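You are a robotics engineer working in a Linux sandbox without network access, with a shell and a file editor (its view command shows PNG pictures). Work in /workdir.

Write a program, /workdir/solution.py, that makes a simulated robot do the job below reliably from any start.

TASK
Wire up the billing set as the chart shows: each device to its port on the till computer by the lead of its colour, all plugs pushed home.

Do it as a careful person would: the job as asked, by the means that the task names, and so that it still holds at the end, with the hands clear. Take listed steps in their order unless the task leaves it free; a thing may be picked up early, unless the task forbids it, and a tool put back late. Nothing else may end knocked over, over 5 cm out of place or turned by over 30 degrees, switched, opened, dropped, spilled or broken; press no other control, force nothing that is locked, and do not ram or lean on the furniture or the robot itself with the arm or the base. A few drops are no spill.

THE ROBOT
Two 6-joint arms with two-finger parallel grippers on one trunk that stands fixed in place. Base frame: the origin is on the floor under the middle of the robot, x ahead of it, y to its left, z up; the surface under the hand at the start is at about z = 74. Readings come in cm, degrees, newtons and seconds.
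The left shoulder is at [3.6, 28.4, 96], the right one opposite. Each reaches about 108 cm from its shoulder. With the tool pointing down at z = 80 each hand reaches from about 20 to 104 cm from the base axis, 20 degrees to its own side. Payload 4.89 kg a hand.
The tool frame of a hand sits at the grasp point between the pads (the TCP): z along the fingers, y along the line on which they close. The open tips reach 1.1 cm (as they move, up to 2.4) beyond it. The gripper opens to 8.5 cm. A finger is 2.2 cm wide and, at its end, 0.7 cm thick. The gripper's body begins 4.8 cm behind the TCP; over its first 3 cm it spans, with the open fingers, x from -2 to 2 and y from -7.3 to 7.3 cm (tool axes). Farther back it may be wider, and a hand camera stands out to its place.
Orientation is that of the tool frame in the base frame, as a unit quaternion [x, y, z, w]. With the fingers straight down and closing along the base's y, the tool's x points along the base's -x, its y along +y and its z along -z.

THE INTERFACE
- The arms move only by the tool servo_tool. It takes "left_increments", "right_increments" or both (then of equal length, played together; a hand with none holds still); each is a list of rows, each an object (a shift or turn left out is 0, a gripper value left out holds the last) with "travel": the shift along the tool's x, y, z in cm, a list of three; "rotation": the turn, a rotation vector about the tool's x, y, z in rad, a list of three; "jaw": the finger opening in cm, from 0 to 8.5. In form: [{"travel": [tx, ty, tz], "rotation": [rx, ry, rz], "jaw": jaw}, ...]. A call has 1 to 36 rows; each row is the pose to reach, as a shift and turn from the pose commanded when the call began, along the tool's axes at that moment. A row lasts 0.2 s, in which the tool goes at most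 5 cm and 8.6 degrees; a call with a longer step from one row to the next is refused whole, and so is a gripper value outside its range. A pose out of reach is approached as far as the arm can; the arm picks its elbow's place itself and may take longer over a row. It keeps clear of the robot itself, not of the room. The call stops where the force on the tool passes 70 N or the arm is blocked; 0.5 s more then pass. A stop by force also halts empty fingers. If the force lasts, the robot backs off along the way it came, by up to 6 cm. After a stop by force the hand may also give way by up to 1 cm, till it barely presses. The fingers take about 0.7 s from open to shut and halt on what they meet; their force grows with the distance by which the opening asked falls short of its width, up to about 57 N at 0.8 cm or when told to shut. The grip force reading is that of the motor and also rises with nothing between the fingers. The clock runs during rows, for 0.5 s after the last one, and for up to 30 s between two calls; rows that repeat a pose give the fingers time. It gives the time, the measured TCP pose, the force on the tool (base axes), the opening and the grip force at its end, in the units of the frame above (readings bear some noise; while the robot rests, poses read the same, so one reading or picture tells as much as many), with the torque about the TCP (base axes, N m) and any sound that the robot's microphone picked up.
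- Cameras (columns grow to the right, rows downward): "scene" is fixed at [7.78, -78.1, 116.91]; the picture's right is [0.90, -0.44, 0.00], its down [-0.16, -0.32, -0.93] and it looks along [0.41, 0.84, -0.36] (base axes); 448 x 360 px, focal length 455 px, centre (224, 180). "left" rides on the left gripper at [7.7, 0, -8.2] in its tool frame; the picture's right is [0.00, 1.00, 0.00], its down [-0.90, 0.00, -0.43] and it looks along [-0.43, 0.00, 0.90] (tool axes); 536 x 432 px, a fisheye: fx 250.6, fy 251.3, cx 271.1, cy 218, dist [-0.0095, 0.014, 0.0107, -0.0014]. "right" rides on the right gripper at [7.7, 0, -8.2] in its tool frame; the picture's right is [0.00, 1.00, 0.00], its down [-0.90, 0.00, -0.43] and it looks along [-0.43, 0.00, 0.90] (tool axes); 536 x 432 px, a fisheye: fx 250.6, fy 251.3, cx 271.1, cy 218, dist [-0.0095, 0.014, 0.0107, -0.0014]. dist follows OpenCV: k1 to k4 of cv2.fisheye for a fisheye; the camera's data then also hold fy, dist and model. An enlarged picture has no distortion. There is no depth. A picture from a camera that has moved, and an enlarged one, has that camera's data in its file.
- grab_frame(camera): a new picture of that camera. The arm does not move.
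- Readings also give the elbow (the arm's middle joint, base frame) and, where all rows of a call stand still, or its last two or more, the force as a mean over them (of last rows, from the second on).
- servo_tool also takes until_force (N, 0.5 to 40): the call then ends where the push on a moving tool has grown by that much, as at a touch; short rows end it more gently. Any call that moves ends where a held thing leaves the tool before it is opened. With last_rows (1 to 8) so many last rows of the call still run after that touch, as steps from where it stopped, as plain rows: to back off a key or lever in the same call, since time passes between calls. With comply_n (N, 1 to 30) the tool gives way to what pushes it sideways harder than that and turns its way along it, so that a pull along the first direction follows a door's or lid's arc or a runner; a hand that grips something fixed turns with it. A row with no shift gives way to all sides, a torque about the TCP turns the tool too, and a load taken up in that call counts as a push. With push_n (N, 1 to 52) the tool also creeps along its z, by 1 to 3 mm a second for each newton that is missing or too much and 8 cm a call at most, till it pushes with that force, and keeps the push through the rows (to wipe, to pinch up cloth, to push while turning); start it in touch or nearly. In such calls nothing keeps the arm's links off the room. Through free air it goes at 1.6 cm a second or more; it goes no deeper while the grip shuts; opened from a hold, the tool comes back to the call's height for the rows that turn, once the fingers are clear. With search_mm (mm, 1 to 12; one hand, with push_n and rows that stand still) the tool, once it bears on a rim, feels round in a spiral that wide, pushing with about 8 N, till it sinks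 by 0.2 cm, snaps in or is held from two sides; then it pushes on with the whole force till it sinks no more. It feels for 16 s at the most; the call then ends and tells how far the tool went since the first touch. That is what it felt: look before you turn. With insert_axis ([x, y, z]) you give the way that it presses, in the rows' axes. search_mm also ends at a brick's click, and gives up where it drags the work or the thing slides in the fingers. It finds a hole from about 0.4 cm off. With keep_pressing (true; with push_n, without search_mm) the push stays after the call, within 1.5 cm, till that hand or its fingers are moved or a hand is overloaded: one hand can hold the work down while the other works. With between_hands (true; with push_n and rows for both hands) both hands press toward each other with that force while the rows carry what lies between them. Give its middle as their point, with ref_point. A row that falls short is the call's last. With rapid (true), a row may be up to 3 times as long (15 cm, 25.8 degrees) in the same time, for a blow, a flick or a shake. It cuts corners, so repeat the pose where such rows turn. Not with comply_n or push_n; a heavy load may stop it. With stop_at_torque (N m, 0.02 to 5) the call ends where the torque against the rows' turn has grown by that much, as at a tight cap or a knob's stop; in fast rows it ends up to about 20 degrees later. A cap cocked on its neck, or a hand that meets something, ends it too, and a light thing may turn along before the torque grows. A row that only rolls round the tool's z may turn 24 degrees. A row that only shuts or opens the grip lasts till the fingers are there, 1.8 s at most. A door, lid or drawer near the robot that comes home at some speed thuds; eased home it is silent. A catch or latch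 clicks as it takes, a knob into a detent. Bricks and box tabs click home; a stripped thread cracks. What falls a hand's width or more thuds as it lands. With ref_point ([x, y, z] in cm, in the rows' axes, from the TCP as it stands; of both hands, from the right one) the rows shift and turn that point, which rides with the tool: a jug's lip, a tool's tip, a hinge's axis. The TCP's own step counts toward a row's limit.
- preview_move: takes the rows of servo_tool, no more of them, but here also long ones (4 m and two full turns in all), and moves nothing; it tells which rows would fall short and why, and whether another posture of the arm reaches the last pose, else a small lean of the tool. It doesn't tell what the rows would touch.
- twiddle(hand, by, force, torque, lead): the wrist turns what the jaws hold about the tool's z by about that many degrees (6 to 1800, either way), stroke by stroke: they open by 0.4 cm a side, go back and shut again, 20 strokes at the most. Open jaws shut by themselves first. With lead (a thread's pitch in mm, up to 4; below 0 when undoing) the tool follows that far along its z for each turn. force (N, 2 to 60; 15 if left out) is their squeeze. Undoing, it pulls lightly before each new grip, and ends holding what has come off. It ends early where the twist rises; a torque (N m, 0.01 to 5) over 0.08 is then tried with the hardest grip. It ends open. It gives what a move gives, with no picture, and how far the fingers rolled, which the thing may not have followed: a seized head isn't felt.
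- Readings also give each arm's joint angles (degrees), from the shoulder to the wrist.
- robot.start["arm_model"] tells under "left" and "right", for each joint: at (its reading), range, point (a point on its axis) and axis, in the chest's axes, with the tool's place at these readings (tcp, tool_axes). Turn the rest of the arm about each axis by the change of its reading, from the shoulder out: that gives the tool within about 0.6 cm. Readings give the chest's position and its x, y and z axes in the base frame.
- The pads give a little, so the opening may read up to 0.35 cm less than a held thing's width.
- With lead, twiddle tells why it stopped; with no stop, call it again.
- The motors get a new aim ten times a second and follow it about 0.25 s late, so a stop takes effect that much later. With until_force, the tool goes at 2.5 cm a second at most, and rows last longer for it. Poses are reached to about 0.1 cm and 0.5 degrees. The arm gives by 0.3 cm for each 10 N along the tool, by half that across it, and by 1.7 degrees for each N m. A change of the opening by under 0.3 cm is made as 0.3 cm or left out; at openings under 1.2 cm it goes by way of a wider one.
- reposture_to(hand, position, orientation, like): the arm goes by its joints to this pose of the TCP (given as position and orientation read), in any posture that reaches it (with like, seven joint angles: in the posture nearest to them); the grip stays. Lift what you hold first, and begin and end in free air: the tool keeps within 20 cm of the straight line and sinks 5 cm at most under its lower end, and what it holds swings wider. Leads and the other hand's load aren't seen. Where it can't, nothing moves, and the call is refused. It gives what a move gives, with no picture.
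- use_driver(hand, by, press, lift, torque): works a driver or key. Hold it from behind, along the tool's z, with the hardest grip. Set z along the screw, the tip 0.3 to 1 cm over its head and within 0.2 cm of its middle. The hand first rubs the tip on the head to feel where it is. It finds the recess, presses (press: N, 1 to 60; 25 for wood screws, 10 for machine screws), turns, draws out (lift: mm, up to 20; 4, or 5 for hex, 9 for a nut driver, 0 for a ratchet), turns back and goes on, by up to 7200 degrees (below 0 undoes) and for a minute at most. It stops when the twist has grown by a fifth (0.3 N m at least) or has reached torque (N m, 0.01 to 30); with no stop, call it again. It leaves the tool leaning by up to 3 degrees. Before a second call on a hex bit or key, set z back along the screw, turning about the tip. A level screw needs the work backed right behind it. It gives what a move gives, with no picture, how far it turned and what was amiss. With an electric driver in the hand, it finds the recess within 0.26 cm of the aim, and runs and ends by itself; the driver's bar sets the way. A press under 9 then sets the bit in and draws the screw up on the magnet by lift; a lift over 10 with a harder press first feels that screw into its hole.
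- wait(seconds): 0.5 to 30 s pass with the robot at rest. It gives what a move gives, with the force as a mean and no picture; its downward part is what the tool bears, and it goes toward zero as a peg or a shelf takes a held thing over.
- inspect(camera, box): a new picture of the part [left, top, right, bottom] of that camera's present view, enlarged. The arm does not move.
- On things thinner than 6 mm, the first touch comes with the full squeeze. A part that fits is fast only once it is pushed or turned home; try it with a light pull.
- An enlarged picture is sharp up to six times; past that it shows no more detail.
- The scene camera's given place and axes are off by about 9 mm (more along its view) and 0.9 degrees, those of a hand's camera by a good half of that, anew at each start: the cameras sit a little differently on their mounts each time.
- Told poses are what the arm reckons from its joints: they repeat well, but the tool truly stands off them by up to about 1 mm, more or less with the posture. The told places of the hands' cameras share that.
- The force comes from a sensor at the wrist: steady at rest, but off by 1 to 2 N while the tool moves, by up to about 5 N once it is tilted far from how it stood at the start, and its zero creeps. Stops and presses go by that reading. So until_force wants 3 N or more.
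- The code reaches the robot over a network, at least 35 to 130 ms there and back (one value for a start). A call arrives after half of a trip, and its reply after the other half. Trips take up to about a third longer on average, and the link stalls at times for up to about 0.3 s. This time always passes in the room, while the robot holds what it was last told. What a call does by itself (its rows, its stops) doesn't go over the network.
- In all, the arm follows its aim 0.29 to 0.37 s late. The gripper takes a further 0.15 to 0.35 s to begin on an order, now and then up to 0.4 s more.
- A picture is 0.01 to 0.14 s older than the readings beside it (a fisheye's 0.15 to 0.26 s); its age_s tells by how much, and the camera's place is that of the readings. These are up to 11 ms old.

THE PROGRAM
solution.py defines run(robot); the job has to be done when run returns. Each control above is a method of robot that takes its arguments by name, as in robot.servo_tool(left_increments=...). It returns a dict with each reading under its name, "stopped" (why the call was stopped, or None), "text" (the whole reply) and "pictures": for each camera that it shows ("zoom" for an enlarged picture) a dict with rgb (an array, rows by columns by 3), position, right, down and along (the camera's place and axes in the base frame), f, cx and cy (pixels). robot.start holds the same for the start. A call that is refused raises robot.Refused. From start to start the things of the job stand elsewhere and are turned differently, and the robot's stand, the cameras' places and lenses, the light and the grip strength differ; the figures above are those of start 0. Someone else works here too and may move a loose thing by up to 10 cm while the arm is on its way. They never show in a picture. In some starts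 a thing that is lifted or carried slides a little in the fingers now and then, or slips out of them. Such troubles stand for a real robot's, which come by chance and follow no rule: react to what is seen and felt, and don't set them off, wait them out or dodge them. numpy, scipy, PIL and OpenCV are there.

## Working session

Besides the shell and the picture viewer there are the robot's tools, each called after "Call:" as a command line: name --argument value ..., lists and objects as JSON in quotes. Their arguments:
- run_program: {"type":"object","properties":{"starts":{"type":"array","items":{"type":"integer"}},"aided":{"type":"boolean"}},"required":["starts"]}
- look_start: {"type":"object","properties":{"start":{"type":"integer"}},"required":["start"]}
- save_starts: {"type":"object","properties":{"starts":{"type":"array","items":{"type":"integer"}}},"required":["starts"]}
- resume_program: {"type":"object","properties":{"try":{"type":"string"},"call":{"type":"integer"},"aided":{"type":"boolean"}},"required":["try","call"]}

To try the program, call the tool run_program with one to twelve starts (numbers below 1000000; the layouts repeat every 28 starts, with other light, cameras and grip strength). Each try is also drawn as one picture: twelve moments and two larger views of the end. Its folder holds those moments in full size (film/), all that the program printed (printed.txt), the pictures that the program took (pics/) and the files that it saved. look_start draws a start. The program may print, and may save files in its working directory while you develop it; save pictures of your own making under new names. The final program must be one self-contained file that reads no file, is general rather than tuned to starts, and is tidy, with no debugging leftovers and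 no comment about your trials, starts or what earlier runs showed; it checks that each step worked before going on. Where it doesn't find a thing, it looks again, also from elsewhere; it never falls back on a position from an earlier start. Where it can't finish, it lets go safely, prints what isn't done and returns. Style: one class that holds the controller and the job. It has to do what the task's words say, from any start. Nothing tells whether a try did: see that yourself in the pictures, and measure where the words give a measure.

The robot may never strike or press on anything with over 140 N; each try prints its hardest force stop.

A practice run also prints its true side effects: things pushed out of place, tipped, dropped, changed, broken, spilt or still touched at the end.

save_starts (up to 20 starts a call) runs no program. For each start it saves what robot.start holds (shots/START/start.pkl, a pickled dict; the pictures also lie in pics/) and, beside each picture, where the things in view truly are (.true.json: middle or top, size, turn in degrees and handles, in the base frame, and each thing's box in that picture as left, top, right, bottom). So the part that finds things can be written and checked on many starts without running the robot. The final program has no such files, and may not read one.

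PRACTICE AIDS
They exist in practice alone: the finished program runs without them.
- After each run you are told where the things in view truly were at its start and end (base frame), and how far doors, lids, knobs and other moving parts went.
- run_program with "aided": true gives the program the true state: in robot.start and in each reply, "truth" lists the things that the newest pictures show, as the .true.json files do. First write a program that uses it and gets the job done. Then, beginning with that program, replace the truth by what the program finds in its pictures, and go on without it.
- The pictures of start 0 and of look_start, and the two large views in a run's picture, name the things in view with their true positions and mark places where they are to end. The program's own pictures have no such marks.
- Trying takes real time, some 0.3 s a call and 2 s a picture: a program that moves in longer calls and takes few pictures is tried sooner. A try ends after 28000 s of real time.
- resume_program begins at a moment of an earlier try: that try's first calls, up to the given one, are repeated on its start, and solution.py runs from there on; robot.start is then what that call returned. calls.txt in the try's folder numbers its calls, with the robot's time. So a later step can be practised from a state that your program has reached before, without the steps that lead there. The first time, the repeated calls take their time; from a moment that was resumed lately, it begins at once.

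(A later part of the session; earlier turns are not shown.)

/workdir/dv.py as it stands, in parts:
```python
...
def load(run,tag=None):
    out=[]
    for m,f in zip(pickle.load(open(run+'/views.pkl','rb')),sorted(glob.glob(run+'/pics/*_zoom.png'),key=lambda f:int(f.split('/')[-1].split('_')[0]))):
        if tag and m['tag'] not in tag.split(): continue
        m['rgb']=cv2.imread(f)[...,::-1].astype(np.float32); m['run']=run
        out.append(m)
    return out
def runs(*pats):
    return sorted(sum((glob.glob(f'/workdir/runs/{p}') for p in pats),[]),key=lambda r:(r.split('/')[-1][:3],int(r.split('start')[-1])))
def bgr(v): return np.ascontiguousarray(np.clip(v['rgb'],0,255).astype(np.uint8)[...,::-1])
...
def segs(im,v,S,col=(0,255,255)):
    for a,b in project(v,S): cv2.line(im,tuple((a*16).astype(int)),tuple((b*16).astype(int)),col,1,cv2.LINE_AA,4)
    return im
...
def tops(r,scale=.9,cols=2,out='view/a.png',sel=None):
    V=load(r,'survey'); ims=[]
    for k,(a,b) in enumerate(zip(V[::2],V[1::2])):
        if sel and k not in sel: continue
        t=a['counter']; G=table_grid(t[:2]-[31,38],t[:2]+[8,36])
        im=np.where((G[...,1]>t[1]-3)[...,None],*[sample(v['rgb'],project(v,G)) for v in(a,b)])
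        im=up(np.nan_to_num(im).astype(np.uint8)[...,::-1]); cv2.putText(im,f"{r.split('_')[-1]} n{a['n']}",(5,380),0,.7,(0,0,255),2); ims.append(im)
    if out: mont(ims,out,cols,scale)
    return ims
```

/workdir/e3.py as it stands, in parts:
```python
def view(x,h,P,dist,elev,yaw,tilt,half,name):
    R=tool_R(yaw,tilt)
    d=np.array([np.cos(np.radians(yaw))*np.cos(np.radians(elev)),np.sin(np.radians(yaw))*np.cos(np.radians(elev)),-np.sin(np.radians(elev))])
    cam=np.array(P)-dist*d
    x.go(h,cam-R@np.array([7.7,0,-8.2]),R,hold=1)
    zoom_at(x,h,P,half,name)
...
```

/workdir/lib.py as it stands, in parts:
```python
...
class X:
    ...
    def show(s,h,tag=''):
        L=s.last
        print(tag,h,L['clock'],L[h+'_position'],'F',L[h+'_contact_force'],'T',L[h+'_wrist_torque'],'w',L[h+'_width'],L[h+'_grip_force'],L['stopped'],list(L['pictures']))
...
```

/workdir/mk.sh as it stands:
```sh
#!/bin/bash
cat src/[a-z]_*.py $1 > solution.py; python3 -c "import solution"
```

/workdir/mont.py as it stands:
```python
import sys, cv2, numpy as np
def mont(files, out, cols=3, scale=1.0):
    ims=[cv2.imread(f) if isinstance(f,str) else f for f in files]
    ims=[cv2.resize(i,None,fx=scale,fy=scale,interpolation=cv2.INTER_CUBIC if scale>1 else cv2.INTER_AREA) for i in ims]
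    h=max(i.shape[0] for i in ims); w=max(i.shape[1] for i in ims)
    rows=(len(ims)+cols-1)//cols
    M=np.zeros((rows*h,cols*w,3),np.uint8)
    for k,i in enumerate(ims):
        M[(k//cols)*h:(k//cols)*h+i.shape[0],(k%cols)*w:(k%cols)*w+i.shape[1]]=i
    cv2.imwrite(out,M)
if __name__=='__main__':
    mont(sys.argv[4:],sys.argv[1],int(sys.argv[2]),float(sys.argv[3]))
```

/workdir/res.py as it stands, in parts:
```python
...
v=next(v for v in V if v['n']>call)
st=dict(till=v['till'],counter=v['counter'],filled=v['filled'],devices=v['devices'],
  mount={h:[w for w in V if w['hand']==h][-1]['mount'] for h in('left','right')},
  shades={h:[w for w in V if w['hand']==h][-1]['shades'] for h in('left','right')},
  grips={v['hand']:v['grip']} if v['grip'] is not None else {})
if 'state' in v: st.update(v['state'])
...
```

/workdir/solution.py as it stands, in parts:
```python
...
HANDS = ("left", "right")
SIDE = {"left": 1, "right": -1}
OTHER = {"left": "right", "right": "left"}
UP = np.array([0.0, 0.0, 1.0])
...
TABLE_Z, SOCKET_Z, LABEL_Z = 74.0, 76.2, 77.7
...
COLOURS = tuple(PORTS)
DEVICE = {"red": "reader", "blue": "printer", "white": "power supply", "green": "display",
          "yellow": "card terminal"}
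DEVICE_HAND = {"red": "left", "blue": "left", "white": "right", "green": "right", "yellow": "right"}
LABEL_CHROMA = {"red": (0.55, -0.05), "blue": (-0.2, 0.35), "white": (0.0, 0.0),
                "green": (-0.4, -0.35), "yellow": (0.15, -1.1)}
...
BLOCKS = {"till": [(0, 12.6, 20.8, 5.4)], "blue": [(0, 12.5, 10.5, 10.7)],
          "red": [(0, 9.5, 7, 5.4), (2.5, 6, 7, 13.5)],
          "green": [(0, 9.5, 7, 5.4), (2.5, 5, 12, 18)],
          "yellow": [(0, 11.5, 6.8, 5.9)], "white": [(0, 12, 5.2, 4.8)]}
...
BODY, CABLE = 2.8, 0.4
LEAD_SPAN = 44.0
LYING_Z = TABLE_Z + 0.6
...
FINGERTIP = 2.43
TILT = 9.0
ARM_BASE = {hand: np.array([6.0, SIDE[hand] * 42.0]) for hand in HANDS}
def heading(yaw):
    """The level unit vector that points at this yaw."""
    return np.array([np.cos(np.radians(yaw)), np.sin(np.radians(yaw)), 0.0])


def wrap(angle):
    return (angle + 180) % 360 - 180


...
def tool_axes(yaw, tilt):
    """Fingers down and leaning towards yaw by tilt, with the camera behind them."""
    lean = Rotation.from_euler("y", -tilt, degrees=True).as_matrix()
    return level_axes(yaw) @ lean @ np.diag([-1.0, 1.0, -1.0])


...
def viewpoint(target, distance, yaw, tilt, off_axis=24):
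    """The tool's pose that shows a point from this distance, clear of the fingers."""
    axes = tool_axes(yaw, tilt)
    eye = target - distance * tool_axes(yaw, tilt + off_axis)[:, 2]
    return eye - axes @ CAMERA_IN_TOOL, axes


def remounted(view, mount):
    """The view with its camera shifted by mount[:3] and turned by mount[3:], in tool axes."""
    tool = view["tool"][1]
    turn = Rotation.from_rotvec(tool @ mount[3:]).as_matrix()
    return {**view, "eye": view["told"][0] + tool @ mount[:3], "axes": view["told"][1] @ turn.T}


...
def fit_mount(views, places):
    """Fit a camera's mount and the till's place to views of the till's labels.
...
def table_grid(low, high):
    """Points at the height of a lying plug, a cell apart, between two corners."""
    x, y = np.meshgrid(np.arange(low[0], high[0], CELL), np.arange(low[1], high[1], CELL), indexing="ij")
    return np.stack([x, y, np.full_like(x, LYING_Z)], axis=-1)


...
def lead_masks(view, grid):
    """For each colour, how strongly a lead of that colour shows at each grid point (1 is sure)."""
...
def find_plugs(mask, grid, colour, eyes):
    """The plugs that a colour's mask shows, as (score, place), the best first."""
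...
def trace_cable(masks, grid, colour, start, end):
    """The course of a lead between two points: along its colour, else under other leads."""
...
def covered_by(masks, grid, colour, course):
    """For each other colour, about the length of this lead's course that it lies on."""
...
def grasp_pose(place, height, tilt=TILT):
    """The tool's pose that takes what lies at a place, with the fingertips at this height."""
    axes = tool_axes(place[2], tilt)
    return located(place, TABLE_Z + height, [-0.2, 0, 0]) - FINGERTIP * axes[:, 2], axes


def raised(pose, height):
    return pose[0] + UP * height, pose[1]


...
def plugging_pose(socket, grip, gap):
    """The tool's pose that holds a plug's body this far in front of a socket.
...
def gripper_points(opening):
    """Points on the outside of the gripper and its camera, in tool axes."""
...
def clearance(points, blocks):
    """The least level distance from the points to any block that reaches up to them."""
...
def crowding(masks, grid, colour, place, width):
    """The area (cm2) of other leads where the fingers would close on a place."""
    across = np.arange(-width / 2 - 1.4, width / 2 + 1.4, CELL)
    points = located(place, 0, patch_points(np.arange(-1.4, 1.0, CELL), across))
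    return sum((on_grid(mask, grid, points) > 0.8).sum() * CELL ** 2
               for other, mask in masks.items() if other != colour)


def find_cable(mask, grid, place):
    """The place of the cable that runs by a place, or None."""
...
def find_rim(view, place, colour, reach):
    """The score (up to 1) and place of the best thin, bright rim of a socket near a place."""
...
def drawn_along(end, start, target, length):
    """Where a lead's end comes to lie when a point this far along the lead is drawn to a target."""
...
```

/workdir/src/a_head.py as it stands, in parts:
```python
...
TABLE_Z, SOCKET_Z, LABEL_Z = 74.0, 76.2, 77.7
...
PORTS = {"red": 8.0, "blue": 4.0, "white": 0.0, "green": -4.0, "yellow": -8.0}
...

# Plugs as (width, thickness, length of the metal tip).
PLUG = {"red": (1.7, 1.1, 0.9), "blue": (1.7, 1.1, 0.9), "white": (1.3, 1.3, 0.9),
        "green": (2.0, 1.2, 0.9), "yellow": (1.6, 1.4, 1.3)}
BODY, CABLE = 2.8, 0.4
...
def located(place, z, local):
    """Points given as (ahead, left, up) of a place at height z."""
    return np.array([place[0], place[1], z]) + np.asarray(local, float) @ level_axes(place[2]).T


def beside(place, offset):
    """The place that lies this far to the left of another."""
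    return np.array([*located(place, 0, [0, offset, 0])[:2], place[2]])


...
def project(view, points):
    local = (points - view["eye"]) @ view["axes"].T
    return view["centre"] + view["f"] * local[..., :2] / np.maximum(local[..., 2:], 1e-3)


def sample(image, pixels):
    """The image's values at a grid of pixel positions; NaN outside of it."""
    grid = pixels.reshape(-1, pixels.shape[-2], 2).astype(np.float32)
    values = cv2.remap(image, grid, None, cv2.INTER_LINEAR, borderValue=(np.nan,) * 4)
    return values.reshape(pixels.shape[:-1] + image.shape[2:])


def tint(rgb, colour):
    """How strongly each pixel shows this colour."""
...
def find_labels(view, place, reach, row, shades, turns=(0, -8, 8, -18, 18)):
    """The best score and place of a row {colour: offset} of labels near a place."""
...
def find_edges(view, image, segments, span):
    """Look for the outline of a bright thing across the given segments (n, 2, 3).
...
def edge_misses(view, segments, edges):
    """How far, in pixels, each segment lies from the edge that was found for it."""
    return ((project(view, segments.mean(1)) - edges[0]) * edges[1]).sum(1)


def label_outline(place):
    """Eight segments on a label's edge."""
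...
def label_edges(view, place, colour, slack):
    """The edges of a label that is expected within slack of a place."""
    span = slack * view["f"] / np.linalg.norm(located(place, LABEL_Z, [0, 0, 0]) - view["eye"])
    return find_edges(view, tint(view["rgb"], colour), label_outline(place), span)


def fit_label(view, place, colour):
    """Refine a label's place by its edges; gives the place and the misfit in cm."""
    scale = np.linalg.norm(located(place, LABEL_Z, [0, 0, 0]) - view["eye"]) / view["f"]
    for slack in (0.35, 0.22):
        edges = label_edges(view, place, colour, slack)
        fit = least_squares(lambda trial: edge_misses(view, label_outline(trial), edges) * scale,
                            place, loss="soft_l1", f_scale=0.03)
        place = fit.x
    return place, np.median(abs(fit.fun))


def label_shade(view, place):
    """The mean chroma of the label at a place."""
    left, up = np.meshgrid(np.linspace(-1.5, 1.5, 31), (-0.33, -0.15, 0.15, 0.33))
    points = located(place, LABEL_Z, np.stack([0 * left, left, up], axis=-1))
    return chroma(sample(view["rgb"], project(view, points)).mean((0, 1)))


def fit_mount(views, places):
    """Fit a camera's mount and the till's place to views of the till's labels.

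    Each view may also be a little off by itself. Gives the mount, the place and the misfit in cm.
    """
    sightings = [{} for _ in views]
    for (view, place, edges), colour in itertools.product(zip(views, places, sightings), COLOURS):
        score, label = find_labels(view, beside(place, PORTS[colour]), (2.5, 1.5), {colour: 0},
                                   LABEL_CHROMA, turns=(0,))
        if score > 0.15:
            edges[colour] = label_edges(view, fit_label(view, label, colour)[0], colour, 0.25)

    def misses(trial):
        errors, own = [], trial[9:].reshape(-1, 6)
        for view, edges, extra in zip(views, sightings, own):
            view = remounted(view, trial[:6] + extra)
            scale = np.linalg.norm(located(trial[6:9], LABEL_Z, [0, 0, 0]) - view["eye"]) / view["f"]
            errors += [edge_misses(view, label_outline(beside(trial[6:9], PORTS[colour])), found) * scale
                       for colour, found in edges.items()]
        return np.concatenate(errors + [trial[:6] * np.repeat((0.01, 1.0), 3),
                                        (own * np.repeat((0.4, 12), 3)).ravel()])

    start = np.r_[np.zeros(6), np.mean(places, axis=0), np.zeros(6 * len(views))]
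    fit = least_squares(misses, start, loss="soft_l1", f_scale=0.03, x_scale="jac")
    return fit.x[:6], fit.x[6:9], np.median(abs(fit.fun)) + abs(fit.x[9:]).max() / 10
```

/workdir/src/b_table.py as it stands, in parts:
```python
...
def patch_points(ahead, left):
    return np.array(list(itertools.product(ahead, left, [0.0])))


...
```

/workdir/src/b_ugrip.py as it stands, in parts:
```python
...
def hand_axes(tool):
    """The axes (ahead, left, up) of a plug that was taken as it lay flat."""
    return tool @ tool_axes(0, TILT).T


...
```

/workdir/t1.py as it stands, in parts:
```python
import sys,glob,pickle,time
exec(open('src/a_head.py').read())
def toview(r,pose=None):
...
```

```bash
cd /workdir && cp -r src src_v1 && python3 - <<'E'
import re
s=open('src/a_head.py').read()
a=s.index('def fit_label(view'); b=s.index('def label_shade(')
s=s[:a]+'''def fit_labels(view, place, row):
    """Refine the place of a row of labels by their edges; gives it and the misfit in cm."""
    scale = np.linalg.norm(located(place, LABEL_Z, [0, 0, 0]) - view["eye"]) / view["f"]

    def misses(trial):
        return np.concatenate([edge_misses(view, label_outline(beside(trial, row[colour])), found)
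                               for colour, found in edges.items()]) * scale

    for slack in (0.35, 0.22):
        edges = {colour: label_edges(view, beside(place, offset), colour, slack)
                 for colour, offset in row.items()}
        fit = least_squares(misses, place, loss="soft_l1", f_scale=0.03)
        place = fit.x
    return place, np.median(abs(fit.fun))


'''+s[b:]
s=s.replace('fit_label(view, label, colour)[0], colour, 0.25)','fit_labels(view, label, {colour: 0})[0], colour, 0.25)')
s=s.replace('''def label_shade(view, place):
    """The mean chroma of the label at a place."""
    left, up = np.meshgrid(np.linspace(-1.5, 1.5, 31), (-0.33, -0.15, 0.15, 0.33))''','''def label_shade(view, place):
    """The mean chroma of the middle of the label at a place."""
    left, up = np.meshgrid(np.linspace(-0.9, 0.9, 31), (-0.33, -0.15, 0.15, 0.33))''')
s=s.replace('''# Plugs as (width''','''# The gripper fits before the reader's socket only if the printer's is this far from it.
PRINTER_SPACING = 12.8

# Plugs as (width''')
open('src/a_head.py','w').write(s)
E
cat > src/b_vhold.py <<'E'


def plug_shade(view, colour):
    """How strongly each pixel shows a plug's colour, with shadows partly evened out."""
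    return np.maximum(tint(view["rgb"], colour), 0) / np.sqrt(view["rgb"].max(-1) + 10)


def plug_outline(colour, grow=0.0):
    """Segments on the front, side and rear edges of a plug that is seen from behind and above."""
    w, t = PLUG[colour][0] / 2 - 0.015, PLUG[colour][1] / 2 - 0.12
    a, corner = BODY / 2 - 0.12, 0.065 + grow / np.sqrt(2)
    left = [((a + corner, 0, t + corner), (a + corner, w - 0.15, t + corner)),
            ((-a, w + grow, t - 0.1), (-a, w + grow, 0.15 - t)),
            ((-a - corner, w - 0.1, -t - corner), (-a - corner, 0.42, -t - corner))]
    return np.concatenate([left, np.array(left)[:, ::-1] * (1, -1, 1)])


def held_points(view, grips, local):
    """Where points of a held plug are, for each of the grips (n, 4)."""
    position, tool = view["tool"]
    pitched = Rotation.from_euler("y", -grips[:, 3:], degrees=True).as_matrix()
    points = np.einsum("nij,...j->n...i", pitched, local)
    return position + (points + grips[:, :3].reshape(-1, *[1] * (local.ndim - 1), 3)) @ hand_axes(tool).T


def fit_grip(view, grip, colour):
    """See how a plug sits in the fingers, beginning with how it sat before."""
    image = plug_shade(view, colour)
    ray = held_points(view, grip[None], np.zeros(3))[0] - view["eye"]
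    scale = np.linalg.norm(ray) / view["f"]
    ray = ray @ hand_axes(view["tool"][1]) * (1, 0, 1) / np.linalg.norm(ray)
    ways = np.array([[-ray[2], 0, ray[0], 0], [*ray, 0], [0, 1, 0, 0], [0, 0, 0, 1]])
    steps = np.array(list(itertools.product(np.arange(-1.2, 1.01, 0.05), np.arange(-0.9, 1, 0.3),
                                            (-0.1, 0, 0.1), np.arange(-32, 33, 4))))
    trials = grip + steps @ ways
    soft = cv2.GaussianBlur(image, (0, 0), 0.03 / scale)
    level = np.percentile(sample(soft, project(view, held_points(view, trials[::97], np.zeros((1, 3))))), 70)
    soft = np.minimum(soft / (level + 0.1), 1) ** 2
    inner, outer = (sample(soft, project(view, held_points(view, trials, plug_outline(colour, grow).mean(1))))
                    for grow in (-0.07, 0.07))
    found = trials[(np.nan_to_num(inner - outer).sum(1) - abs(steps) @ (0.3, 0.5, 0, 0.01)).argmax()]
    outline = plug_outline(colour)
    edges = find_edges(view, image, held_points(view, found[None], outline)[0], 0.11 / scale)

    def misses(trial):
        miss = edge_misses(view, held_points(view, trial[None], outline)[0], edges) * scale
        return np.r_[miss, (trial - grip) * (0.1, 0.01, 0.06, 0.0005)]

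    return least_squares(misses, found).x * (1, 0, 1, 1)


def plug_gap(view, socket, colour):
    """How far a plug's body stands off its socket; None if there is no plug in it."""
    width, thickness, _ = PLUG[colour]
    image, step = plug_shade(view, colour), 0.04
    back = np.arange(-0.2, 2.6, step)
    top = patch_points(-back, np.linspace(0.25 - width / 2, width / 2 - 0.25, 7)) + (0, 0, thickness / 2)
    strip = sample(image, project(view, located(socket, SOCKET_Z, top))).reshape(len(back), -1)
    strip = np.percentile(np.nan_to_num(strip), 30, axis=1)
    label = located(socket, LABEL_Z, patch_points([0], np.linspace(-1.5, 1.5, 31)) + (0, 0, 0.35))
    level = np.percentile(strip[back > 1.2], 70)
    if not level > 0.35 * np.median(sample(image, project(view, label))):
        return None
    shown = np.convolve(strip > 0.5 * level, np.ones(8), "valid") == 8
    gap = back[shown.argmax()]
    return gap if shown.any() and gap < PLUG[colour][2] + 0.3 else None
E
cat > t3.py <<'E'
exec(open('dv.py').read())
def true_grip(v):
    p,a=v['tool']; P=[t for t in v['truth'] if t['name']==v['colour']+' plug']
    t=min(P,key=lambda t:np.linalg.norm(np.array(t['centre'])-p))
    H=hand_axes(a); return np.r_[(t['centre']-p)@H, (t['tilt']-90)-np.degrees(np.arcsin(H[2,0]))]
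if __name__=='__main__':
  ims=[]
  for r in runs(*sys.argv[1:]):
    for v in load(r,'sight')[::2]:
        t=time.time(); g=fit_grip(v,v['grip'],v['colour']); dt=time.time()-t
        tg=true_grip(v)
        print(v['n'],v['hand'][0],v['colour'][0],'fit-true',(g-tg)[[0,2,3]],'true-nom',(tg-v['grip'])[[0,2,3]],f'{dt:.2f}s')
    for v in load(r,'plug_in'):
        c=v['colour']; s=beside(v['till'],PORTS[c]) if v['end']=='till' else v['devices'][c]
        sc,pl=find_labels(v,s,(1.5,1),{c:0},v['shades'],turns=(0,))
        P=min([t for t in v['truth'] if t['name']==c+' plug'],key=lambda t:np.linalg.norm(np.array(t['centre'][:2])-s[:2]))
        s=np.array([P['centre'][0]+1.4,P['centre'][1],s[2]])
        print(c,v['end'],plug_gap(v,s,c),plug_gap(v,s+(.6,0,0),c),plug_gap(v,s+(3,0,0),c))
E
python3 t3.py '013*'
```

```text
39 r g fit-true [-0.09 -0.07  0.46] true-nom [-0.03  0.02  0.17] 0.06s
57 l g fit-true [ 0.02 -0.01 -1.89] true-nom [-0.05 -0.13  8.82] 0.05s
94 l b fit-true [ 0.07  0.01 -0.58] true-nom [-0.05 -0.07  4.05] 0.06s
125 l b fit-true [ 0.01 -0.03 -0.21] true-nom [-0.03  0.01 -0.06] 0.05s
154 r w fit-true [-0.16  0.04 -0.43] true-nom [-0.07 -0.07  3.05] 0.07s
175 l w fit-true [-0.06  0.09 -0.82] true-nom [-0.09  0.01 -0.18] 0.06s
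207 r y fit-true [-0.39  0.   -0.73] true-nom [0.13 0.02 0.05] 0.05s
225 l y fit-true [-0.11 -0.06  1.22] true-nom [ 0.05  0.05 -0.06] 0.05s
259 l r fit-true [ 0.12 -0.04  1.62] true-nom [-0.09  0.01 -0.06] 0.05s
274 l r fit-true [0.08 0.04 0.7 ] true-nom [-0.08 -0.01  0.17] 0.05s
289 l r fit-true [ 0.08 -0.07  0.72] true-nom [-0.08  0.05  0.17] 0.05s
303 l r fit-true [0.   0.   0.32] true-nom [-0.15  0.07  1.05] 0.05s
334 l r fit-true [ 0.05 -0.    0.84] true-nom [-0.22  0.41 -0.83] 0.05s
349 l r fit-true [ 0.09 -0.06  1.44] true-nom [-0.27  0.47 -1.18] 0.05s
364 l r fit-true [ 0.07 -0.05  1.06] true-nom [-0.26  0.42 -0.95] 0.06s
379 l r fit-true [ 0.05 -0.05  0.9 ] true-nom [-0.25  0.45 -0.83] 0.05s
410 l r fit-true [ 0.09 -0.02  1.24] true-nom [-0.31  0.51  3.05] 0.06s
427 l r fit-true [ 0.19 -0.16  2.58] true-nom [-0.44  0.58  5.05] 0.06s
444 l r fit-true [ 0.18 -0.12  4.03] true-nom [-0.49  0.55  5.05] 0.06s
460 l r fit-true [ 0.14 -0.13  5.19] true-nom [-0.44  0.54  5.94] 0.07s
493 l r fit-true [ 0.13 -0.09  1.93] true-nom [-0.    0.04 -0.06] 0.07s
520 l r fit-true [ 0.11 -0.06  0.48] true-nom [-0.24  0.29 -2.95] 0.06s
green device 0.8800000000000003 0.8800000000000003 0.9600000000000002
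green till 0.7200000000000002 None 0.48000000000000015
blue device 0.24000000000000005 0.24000000000000005 0.6800000000000002
blue till 1.1200000000000003 None 0.36000000000000004
white device 0.2800000000000001 -0.2 0.24000000000000005
white till 0.9600000000000002 None -0.2
yellow device 0.48000000000000015 1.0800000000000003 None
yellow till 0.36000000000000004 0.9600000000000002 -0.2
red device 0.3200000000000001 0.9200000000000002 0.56
red till 0.9600000000000002 None -0.2
```

```bash
cd /workdir && python3 - <<'E'
exec(open('dv.py').read())
ims=[]
for v in load('runs/013_start0','plug_in'):
    c=v['colour']; s=beside(v['till'],PORTS[c]) if v['end']=='till' else v['devices'][c]
    P=min([t for t in v['truth'] if t['name']==c+' plug'],key=lambda t:np.linalg.norm(np.array(t['centre'][:2])-s[:2]))
    s=np.array([P['centre'][0]+1.4,P['centre'][1],s[2]]); print(c,P['centre'],P['tilt'],v['tool'][0])
    im=bgr(v); segs(im,v,label_outline(s)); segs(im,v,located(s,SOCKET_Z,plug_outline(c)-(1.4,0,0)))
    ims.append(up(im)[100:480,120:420])
mont(ims,'view/a.png',5,.85)
E
```

```text
green [53.1, -15.0, 76.2] 90 [ 52.55 -14.91  78.59]
green [50.1, -3.7, 76.1] 94 [50.03 -3.68 78.2 ]
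blue [50.1, 26.8, 76.1] 94 [49.52 26.77 78.33]
blue [50.1, 4.3, 76.2] 90 [49.53  4.33 78.35]
white [50.6, -31.0, 76.2] 89 [ 50.08 -30.97  78.38]
white [49.6, 1.1, 76.2] 90 [49.16  1.12 78.29]
yellow [51.3, -23.4, 76.2] 90 [ 50.68 -23.39  78.21]
yellow [50.3, -7.1, 76.2] 90 [49.6  -7.04 78.22]
red [53.0, 15.8, 76.2] 90 [52.47 15.77 78.38]
red [50.0, 9.0, 76.3] 87 [49.7   8.94 78.5 ]
```

View /workdir/view/a.png

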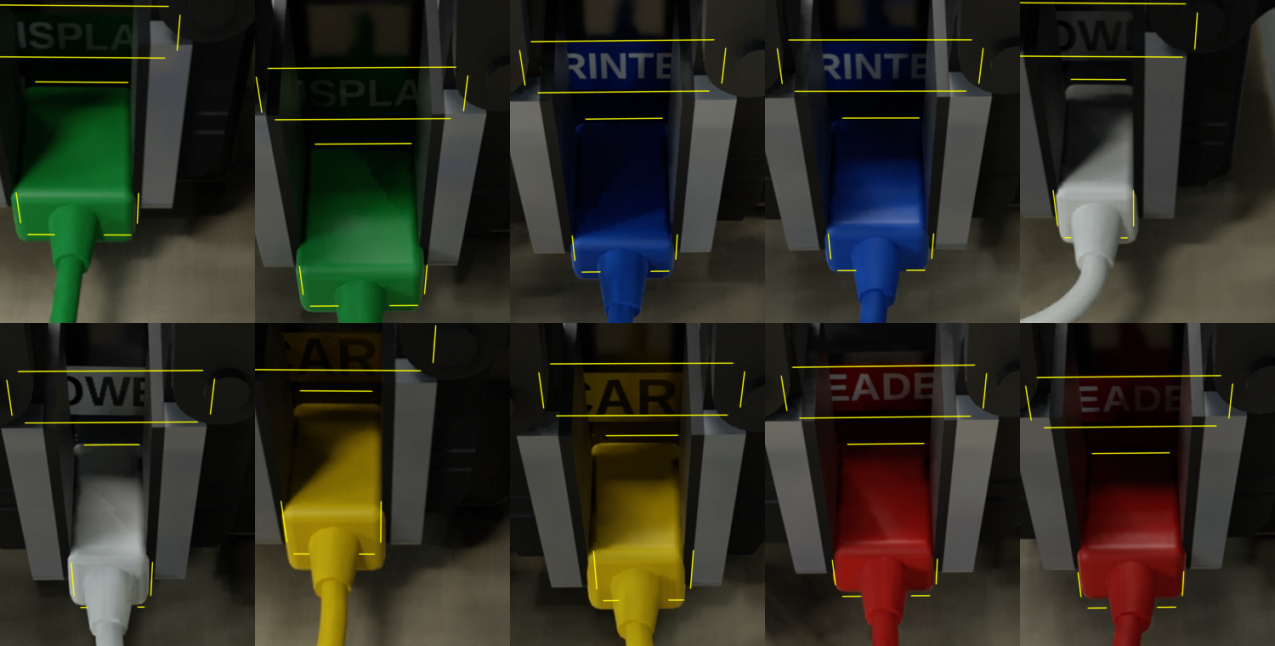

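```bash
cd /workdir && python3 - <<'E'
s=open('src/b_vhold.py').read()
a=s.index('def fit_grip(')
s=s[:a]+'''def outline_scores(view, colour, placed):
    """How well a plug's outline fits the picture in each of several poses (1 is perfectly).

    placed turns points of the plug into an array of base frame points for each pose.
    """
    middles = placed(np.zeros((1, 3)))
    blur = 0.03 * view["f"] / np.linalg.norm(middles.mean((0, 1)) - view["eye"])
    image = cv2.GaussianBlur(plug_shade(view, colour), (0, 0), blur)
    level = np.nanpercentile(sample(image, project(view, middles)), 70)
    image = np.minimum(image / max(level, 2), 1) ** 2
    inner, outer = (sample(image, project(view, placed(plug_outline(colour, grow).mean(1))))
                    for grow in (-0.07, 0.07))
    return np.nan_to_num(inner - outer).mean(1)


def fit_grip(view, grip, colour):
    """See how a plug sits in the fingers, beginning with how it sat before."""
    ray = held_points(view, grip[None], np.zeros(3))[0] - view["eye"]
    scale = np.linalg.norm(ray) / view["f"]
    ray = ray @ hand_axes(view["tool"][1]) * (1, 0, 1) / np.linalg.norm(ray)
    ways = np.array([[-ray[2], 0, ray[0], 0], [*ray, 0], [0, 1, 0, 0], [0, 0, 0, 1]])
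    steps = np.array(list(itertools.product(np.arange(-1.2, 1.01, 0.05), np.arange(-0.9, 1, 0.3),
                                            (-0.1, 0, 0.1), np.arange(-32, 33, 4))))
    trials = grip + steps @ ways
    scores = outline_scores(view, colour, lambda local: held_points(view, trials, local))
    found = trials[(scores - abs(steps) @ (0.05, 0.08, 0, 0.002)).argmax()]
    outline = plug_outline(colour)
    edges = find_edges(view, plug_shade(view, colour), held_points(view, found[None], outline)[0], 0.11 / scale)

    def misses(trial):
        miss = edge_misses(view, held_points(view, trial[None], outline)[0], edges) * scale
        return np.r_[miss, (trial - grip) * (0.1, 0.01, 0.06, 0.0005)]

    return least_squares(misses, found).x * (1, 0, 1, 1)


def plug_gap(view, socket, colour):
    """The score of the best plug in a socket, and how far its body stands off the face."""
    steps = np.array(list(itertools.product(np.arange(-0.2, PLUG[colour][2] + 0.2, 0.05),
                                            np.linspace(-0.2, 0.2, 5), np.linspace(-0.08, 0.08, 5),
                                            np.linspace(-0.08, 0.08, 5))))
    gap, left, rise, skew = steps.T[:, :, None]

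    def placed(local):
        back = BODY / 2 - local[:, 0]
        return located(socket, SOCKET_Z, np.stack(
            [-gap - back, local[:, 1] + left + skew * back, local[:, 2] + rise * back], axis=-1))

    scores = outline_scores(view, colour, placed) - abs(steps) @ (0, 0.1, 0.6, 0.3)
    return scores.max(), steps[scores.argmax(), 0]
'''
open('src/b_vhold.py','w').write(s)
E
cat > src/c_core.py <<'E'


class Wiring:
    """Drives the two hands and their cameras, and does the job with them."""

    def __init__(self, robot):
        self.robot = robot
        self.reading = robot.start
        self.aim = {hand: self.pose(hand) for hand in HANDS}
        self.lens = {hand: (robot.start["pictures"][hand], self.pose(hand)) for hand in HANDS}
        self.mount = {hand: np.zeros(6) for hand in HANDS}
        self.shades = {hand: dict(LABEL_CHROMA) for hand in HANDS}
        self.counter = np.zeros(3)
        self.places = {}
        self.grid, self.masks, self.plugs, self.courses = None, {}, {}, {}
        self.grips = {}
        self.filled = set()
        self.setbacks = dict.fromkeys(COLOURS, 0)

    # ----- moving -----

    def pose(self, hand):
        return (np.array(self.reading[f"{hand}_position"], float),
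                Rotation.from_quat(self.reading[f"{hand}_orientation"]).as_matrix())

    def force(self, hand):
        return np.array(self.reading[f"{hand}_contact_force"], float)

    def width(self, hand):
        return self.reading[f"{hand}_width"]

    def offset(self, hand, pose):
        """The shift and turn from the commanded pose to another, in tool axes."""
        position, axes = self.aim[hand]
        return (pose[0] - position) @ axes, Rotation.from_matrix(axes.T @ pose[1]).as_rotvec()

    def move(self, goals, jaws=None, step=4.0, hold=1, touching=False, **options):
        """Take the hands straight to their poses, together; tells whether they got there."""
        offsets = {hand: self.offset(hand, pose) for hand, pose in goals.items()}
        count = max(max(np.linalg.norm(shift) / step, np.degrees(np.linalg.norm(turn)) / 7.5)
                    for shift, turn in offsets.values())
        count = int(np.clip(np.ceil(count), 1, 36 - hold))
        parts = [k / count for k in range(1, count + 1)] + [1] * hold
        for hand, (shift, turn) in offsets.items():
            jaw = {"jaw": jaws[hand]} if jaws and hand in jaws else {}
            options[f"{hand}_increments"] = [
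                {"travel": (shift * part).tolist(), "rotation": (turn * part).tolist(), **jaw}
                for part in parts]
        self.reading = self.robot.servo_tool(**options)
        stopped = self.reading["stopped"] or ""
        arrived = not stopped
        for hand, goal in goals.items():
            self.aim[hand] = goal
            shift, turn = self.offset(hand, self.pose(hand))
            astray = np.linalg.norm(shift) > 0.4 or np.linalg.norm(turn) > 0.04
            if stopped or (astray and not touching):
                self.aim[hand], arrived = self.pose(hand), False
            elif not touching:
                self.aim[hand] = (goal[0] + goal[1] @ shift / 3,
                                  goal[1] @ Rotation.from_rotvec(turn / 3).as_matrix())
        for hand in list(self.grips):
            if self.width(hand) < 0.9 or f"({hand} hand): the held thing left" in stopped:
                del self.grips[hand]
        return arrived

    def convey(self, goals, **options):
        """Move hands that hold plugs; if one loses its plug, the move is taken up again."""
        held = len(self.grips)
        arrived = self.move(goals, step=2.5, hold=0, **options)
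        return self.convey(goals, **options) if len(self.grips) < held else arrived

    def reaches(self, hand, *poses):
        """Whether the hand could go through these poses from where it is."""
        rows = [{"travel": shift.tolist(), "rotation": turn.tolist()}
                for shift, turn in (self.offset(hand, pose) for pose in poses)]
        reply = self.robot.preview_move(**{f"{hand}_increments": rows})
        return "every row is in reach" in reply["text"]

    def parked(self, hand):
        return np.array([38.0, self.counter[1] + SIDE[hand] * 34, 102.0]), tool_axes(0, 0)

    def at_height(self, hand, z):
        position, axes = self.aim[hand]
        return np.r_[position[:2], z], axes

    # ----- finding the till and the devices -----

    def look(self, hand, target, half):
        """An enlarged picture round a point, from a box that is 2 * half pixels wide."""
        lens, (then_position, then_axes) = self.lens[hand]
        position, axes = self.pose(hand)
        seen = then_position + then_axes @ ((target - position) @ axes) - lens["position"]
        right, down, along = np.array([lens["right"], lens["down"], lens["along"]]) @ seen
        across = max(np.hypot(right, down), 1e-6)
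        pixel = np.array([right, down]) / across * np.arctan2(across, along) * lens["f"]
        size = np.array(lens["rgb"].shape[1::-1])
        pixel = np.clip(pixel + (lens["cx"], lens["cy"]), half, size - half).astype(int)
        box = [*(pixel - half).tolist(), *(pixel + half).tolist()]
        zoom = self.robot.inspect(camera=hand, box=box)["pictures"]["zoom"]
        view = {"rgb": zoom["rgb"].astype(np.float32), "f": zoom["f"], "tool": (position, axes),
                "centre": np.array([zoom["cx"], zoom["cy"]]),
                "told": (np.array(zoom["position"]),
                         np.array([zoom["right"], zoom["down"], zoom["along"]]))}
        return remounted(view, self.mount[hand])

    def find_counter(self):
        """Find the till's row of labels roughly, from one place after another."""
        for x, y in ((40, 0), (36, 16), (36, -16), (50, 0), (32, 0)):
            self.move({hand: (np.array([x, y + SIDE[hand] * 14, 99.0]), tool_axes(0, 28))
                       for hand in HANDS}, hold=2)
            views = [self.look(hand, np.array([x + 17, y + SIDE[hand] * 9, LABEL_Z]), 150)
                     for hand in HANDS]
            score, place = max((find_labels(view, (x + 17, y, 0), (12, 26), PORTS, LABEL_CHROMA)
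                                for view in views), key=lambda found: found[0])
            if score > 2:
                self.places["till"], self.counter = place, place * (1, 1, 0)
                return
        raise RuntimeError("the till was not found")

    def calibrate(self, hand):
        """Work out how this hand's camera sits on its mount, from four views of the till."""
        side = SIDE[hand]
        for distance in (23, 25, 21):
            self.mount[hand] = np.zeros(6)
            target = located(self.places["till"], LABEL_Z, [0, 0, 0])
            views, places = [], []
            for yaw, tilt in ((0, 12), (side * 28, 25), (0, 40), (-side * 38, 25)):
                self.move({hand: viewpoint(target, distance, yaw, tilt),
                           OTHER[hand]: self.parked(OTHER[hand])}, hold=2)
                view = self.look(hand, target, 125)
                score, place = find_labels(view, self.places["till"], (4, 14), PORTS, LABEL_CHROMA)
                if score > 1.5:
                    views.append(view)
                    places.append(place)
            if len(views) >= 3:
                mount, place, misfit = fit_mount(views, places)
                self.note("mount", hand, mount, place, misfit)
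                if misfit < 0.08:
                    self.mount[hand], self.places["till"], self.counter = mount, place, place * (1, 1, 0)
                    views = [remounted(view, mount) for view in views]
                    self.shades[hand] = {
                        colour: np.nanmedian([label_shade(view, beside(place, offset)) for view in views], 0)
                        for colour, offset in PORTS.items()}
                    return
            self.find_counter()
        raise RuntimeError(f"the {hand} camera could not be calibrated")

    def seek(self, hand, view, name):
        """Note where the till, or the device of a colour, stands; tells whether the view shows it."""
        if name == "till":
            row, around, reach = PORTS, self.counter, (12, 20)
        else:
            row, around, reach = {name: 0}, beside(self.places["till"], SIDE[DEVICE_HAND[name]] * 26), (12, 15)
        score, place = find_labels(view, around, reach, row, self.shades[hand])
        place, misfit = fit_labels(view, place, row)
        found = score > 0.4 * len(row) and misfit < 0.08
        if not found or name not in self.places or abs(place - self.places[name]) @ (1, 1, .2) > 0.8: self.note("seek", name, found, score, place, misfit, self.places.get(name))  # dev
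        if found:
            self.places[name] = place
        return found

    def find_set(self):
        """Find the till and the devices anew, looking from elsewhere for those that don't show."""
        missing = ["till", *COLOURS]
        for offset, tilt in ((22, 22), (16, 14), (28, 14), (34, 28)):
            targets = {hand: located(self.counter, LABEL_Z, [0, SIDE[hand] * offset, 0]) for hand in HANDS}
            self.move({hand: viewpoint(target, 27, 0, tilt) for hand, target in targets.items()},
                      dict.fromkeys(HANDS, 8.5), hold=2)
            if "till" in missing:
                if self.seek("left", self.look("left", located(self.counter, LABEL_Z, [0, 0, 0]), 100), "till"):
                    missing.remove("till")
            for hand, target in targets.items():
                wanted = [name for name in missing if DEVICE_HAND.get(name) == hand]
                view = self.look(hand, target, 130) if wanted else None
                missing = [name for name in missing if not (name in wanted and self.seek(hand, view, name))]
            if not missing:
                return

    def find_again(self, hand, colour, end):
        """Look for a socket that isn't where it was, with the plug still in hand."""
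        name = "till" if end == "till" else colour
        self.convey({hand: self.at_height(hand, 92)})
        for yaw in (0, 20, -20):
            target = located(self.socket(colour, end), LABEL_Z, [0, 0, 0])
            self.move({hand: viewpoint(target, 29, yaw, 22, 20)}, step=2.5, hold=2)
            if self.seek(hand, self.look(hand, target, 130), name):
                return True
        return False

    def socket(self, colour, end):
        return beside(self.places["till"], PORTS[colour]) if end == "till" else self.places[colour]

    def set_socket(self, colour, end, place):
        if end == "till":
            self.places["till"] = beside(place, -PORTS[colour])
        else:
            self.places[colour] = place

    def open_ends(self, colour):
        return [end for end in ("device", "till") if (colour, end) not in self.filled]

    def blocks(self):
        """The housings, and the edge of the next work place on the left."""
        return [(place, block) for name, place in self.places.items() for block in BLOCKS[name]] + [
            (beside(self.counter, 45), (-35, 50, 18, 14))]

    def printer_excess(self):
        """How far the printer would have to move aside to leave room before the reader."""
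        if "blue" not in self.places or "red" not in self.places:
            return 0.0
        across = (self.places["blue"] - self.places["red"])[:2] @ heading(self.places["red"][2] + 90)[:2]
        return PRINTER_SPACING - across if across > 0 else 0.0

    def note(self, *words):  # dev
        pass  # dev
E
cat > src/d_job.py <<'E'

    # ----- the leads on the table -----

    def survey(self, shift):
        """Look down on the counter with both cameras; note where the plugs and cables lie."""
        spots = {hand: np.array([shift[0], shift[1] + SIDE[hand] * 17 - 3, 0]) for hand in HANDS}
        self.move({hand: (located(self.counter, 95, spot - (7.5, 0, 0)), tool_axes(0, 0))
                   for hand, spot in spots.items()}, dict.fromkeys(HANDS, 8.5), hold=2)
        views = [self.look(hand, located(self.counter, TABLE_Z, spot - (11, 0, 0)), 150)
                 for hand, spot in spots.items()]
        self.grid = grid = table_grid(self.counter[:2] - (31, 38), self.counter[:2] + (8, 34.5))
        left, right = (lead_masks(view, grid) for view in views)
        on_left = grid[..., 1] > self.counter[1] + shift[1] - 3
        self.masks = {colour: np.where(on_left, left[colour], right[colour]) for colour in COLOURS}
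        self.plugs, self.courses = {}, {}
        for colour in COLOURS:
            seated = [located(self.socket(*key), LYING_Z, [-BODY / 2, 0, 0])
                      for key in sorted(self.filled) if key[0] == colour]
            found = [place for score, place in
                     find_plugs(self.masks[colour], grid, colour, [view["eye"] for view in views])
                     if all(np.linalg.norm(place[:2] - point[:2]) > 2.5 for point in seated)
                     and clearance(located(place, LYING_Z, [[0, 0, 0]]), self.blocks()) > 0]
            self.plugs[colour] = sorted(found[:2 - len(seated)], key=lambda place: -place[1])
            ends = self.plugs[colour] + seated
            if len(ends) == 2:
                self.courses[colour] = trace_cable(self.masks, grid, colour, *ends)
        self.note("survey", {c[0]: [np.round(p, 1) for p in v] for c, v in self.plugs.items() if v})

    def covers(self, colour):
        """The other leads that lie on this one."""
        if colour not in self.courses:
            return []
        lengths = covered_by(self.masks, self.grid, colour, self.courses[colour])
        return [other for other, length in lengths.items() if length > 0.2]

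    def loops(self):
        """The outlines of the leads that are plugged in at both ends."""
        return {colour: course[:, :2].astype(np.float32) for colour, course in self.courses.items()
                if not self.open_ends(colour)}

    def can_take(self, hand, place, width, margin=0.0):
        """Whether the housings and the arm's own base leave room to take something at a place."""
        position, axes = grasp_pose(place, 0.35)
        wrist = position - 27 * axes[:, 2]
        bearing = np.degrees(np.arctan2(*(wrist[:2] - ARM_BASE[hand])[::-1]))
        return (28.5 + 2 * margin < np.linalg.norm(wrist[:2] - ARM_BASE[hand]) < 88
                and abs(wrap(place[2]) - bearing) < 160 and abs(wrap(place[2])) < 175
                and clearance(position + gripper_points(width + 1.4) @ axes.T, self.blocks()) > 0.4 + margin)

    def hands_for(self, colour, places, margin=0.0):
        """Which hand takes which of a lead's loose plugs (the left one first); None if one can't."""
        width = PLUG[colour][0]
        if len(places) == 2 and places[0][1] - places[1][1] > 28:
            handles = dict(zip(HANDS, places))
            fits = all(self.can_take(hand, place, width, margin) for hand, place in handles.items())
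            return handles if fits else None
        first = DEVICE_HAND[colour]
        if self.open_ends(colour) == ["till"]:
            first = "left" if places[0][1] > 0 else "right"
        for hand in (first, OTHER[first]):
            for place in places[::SIDE[hand]]:
                if self.can_take(hand, place, width, margin):
                    return {hand: place}
        return None

    def in_way(self, colour, place):
        """How badly a plug at a place would lie under this lead once it is plugged in (0 to 2)."""
        face = self.places["till"][0]
        sockets = np.array([self.socket(colour, end)[:2] for end in ("till", "device")])
        sockets[:, 0] = np.maximum(sockets[:, 0], face) - 4
        around = np.linalg.norm(sockets - place[:2], axis=1).sum()
        within = sockets[:, 1].min() - 4 < place[1] < sockets[:, 1].max() + 4
        return within * (np.clip((41 - around) / 4, 0, 1) + (place[0] > face - 8))

    def trouble(self, colour):
        """How awkward it would be to wire this lead next."""
        places = self.plugs[colour]
        loose = [other for other in COLOURS if other != colour and self.open_ends(other)]
        early = colour == "red" and ("blue", "device") not in self.filled and self.printer_excess() > 0.8
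        return (3 * len(set(self.covers(colour)) & set(loose))
                + 2 * sum(self.in_way(colour, place) for other in loose for place in self.plugs[other])
                + sum(min(crowding(self.masks, self.grid, colour, place, PLUG[colour][0]), 2)
                      - 0.05 * (place[0] - self.counter[0]) for place in places)
                + (self.hands_for(colour, places) is None) + 12 * early + 6 * (colour not in self.courses)
                + 2 * self.setbacks[colour] - 7 * (len(self.open_ends(colour)) == 1))

    def plan_tug(self, colour):
        """Where to take a lead and where to draw it so that its plugs come free.

        Gives the hand, the place and width of what it takes, and the place to draw that to.
        """
        course, plugs, width = self.courses[colour], self.plugs[colour], PLUG[colour][0]
        arc = np.r_[0, np.cumsum(np.linalg.norm(np.diff(course, axis=0), axis=1))]
        arc *= min(1, (LEAD_SPAN + 1) / arc[-1])
        handles = [(place, width, length) for place, length in zip(plugs, (0, arc[-1]))]
        for k in np.searchsorted(arc, np.arange(6, arc[-1] - 7, 2.0)):
            along = course[k - 6] - course[k + 6]
            yaw = np.degrees(np.arctan2(along[1], along[0]))
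            handles += [(np.array([*course[k, :2], wrap(yaw + turn)]), CABLE, arc[k]) for turn in (0, 180)]
        best = (np.inf, None)
        for place, size, length in handles:
            hand = "left" if place[1] > 0 else "right"
            crowd = crowding(self.masks, self.grid, colour, place, size)
            if not self.can_take(hand, place, size) or (size == CABLE and crowd > 0.1):
                continue
            for way, distance in itertools.product(range(0, 360, 30), (4, 7, 10, 14, 18)):
                target = place + distance * heading(way)
                cost = distance + 4 * (size == CABLE) + 5 * crowd + 0.05 * abs(place[2])
                if cost > best[0]:
                    continue
                ends = [drawn_along(end, place, target, slack) for end, slack in
                        zip([*plugs, course[-1]], (length, arc[-1] - length))]
                if len(plugs) == 1 and np.linalg.norm(ends.pop()[:2] - course[-1, :2]) > 0:
                    continue
                cost += sum(8 * crowding(self.masks, self.grid, colour, end, width) for end in ends)
                cost += 0.5 * sum(abs(np.linalg.norm(end[:2] - target[:2]) - slack)
                                  for end, slack in zip(ends, (length, arc[-1] - length)))
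                ends.sort(key=lambda end: -end[1])
                if (cost < best[0] and all(map(self.on_counter, [target, *ends]))
                        and self.can_take(hand, target, size, 0.5) and self.hands_for(colour, ends, 1.5)):
                    best = (cost, (hand, place, size, target))
        return best[1]

    def on_counter(self, place):
        return -27 < place[0] - self.counter[0] < 0 and -31 < place[1] - self.counter[1] < 31

    # ----- taking and leaving -----

    def take(self, colour, handles, width):
        """Close the hands on a lead at {hand: place}, on its plugs or, if that thin, its cable."""
        cable = width == CABLE
        tilt = 2.0 if cable else TILT
        goals = {hand: raised(grasp_pose(place, 0, tilt), 11) for hand, place in handles.items()}
        if not all(self.reaches(hand, pose, raised(pose, -11)) for hand, pose in goals.items()):
            self.note("NO REACH", handles)
            return False
        idle = {hand: self.parked(hand) for hand in HANDS if hand not in handles}
        if not self.move({**goals, **idle}, dict.fromkeys(handles, width + 1.4), hold=2):
            return False
        places = {}
        for hand, place in handles.items():
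            view = self.look(hand, located(place, LYING_Z, [0, 0, 0]), 80)
            grid = table_grid(place[:2] - 6, place[:2] + 6)
            masks = lead_masks(view, grid)
            found = ([find_cable(masks[colour], grid, place)] if cable else
                     [seen for _, seen in find_plugs(masks[colour], grid, colour, [view["eye"]])])
            found = [seen for seen in found if seen is not None and np.linalg.norm(seen[:2] - place[:2]) < 1.5
                     and abs(wrap(seen[2] - place[2])) < 25 and self.can_take(hand, seen, width, -0.3)]
            if not found:
                self.note("NOT SEEN CLOSE", hand, colour, place)
                return False
            places[hand] = found[0]
            crowded = crowding(masks, grid, colour, found[0], width) > 0.1
            goals[hand] = grasp_pose(found[0], 0.08 if cable else 0.6 if crowded else 0.33, tilt)
        self.move({hand: raised(pose, 2) for hand, pose in goals.items()}, hold=0)
        self.move(goals, step=0.5, until_force=10)
        if all(self.pose(hand)[0][2] < pose[0][2] + 0.25 for hand, pose in goals.items()):
            self.shut(goals)
        self.note("grasp", colour, {hand: (self.width(hand), self.pose(hand)[0][2]) for hand in goals})
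        if any(abs(self.width(hand) - width) > (0.25 if cable else 0.14) for hand in goals):
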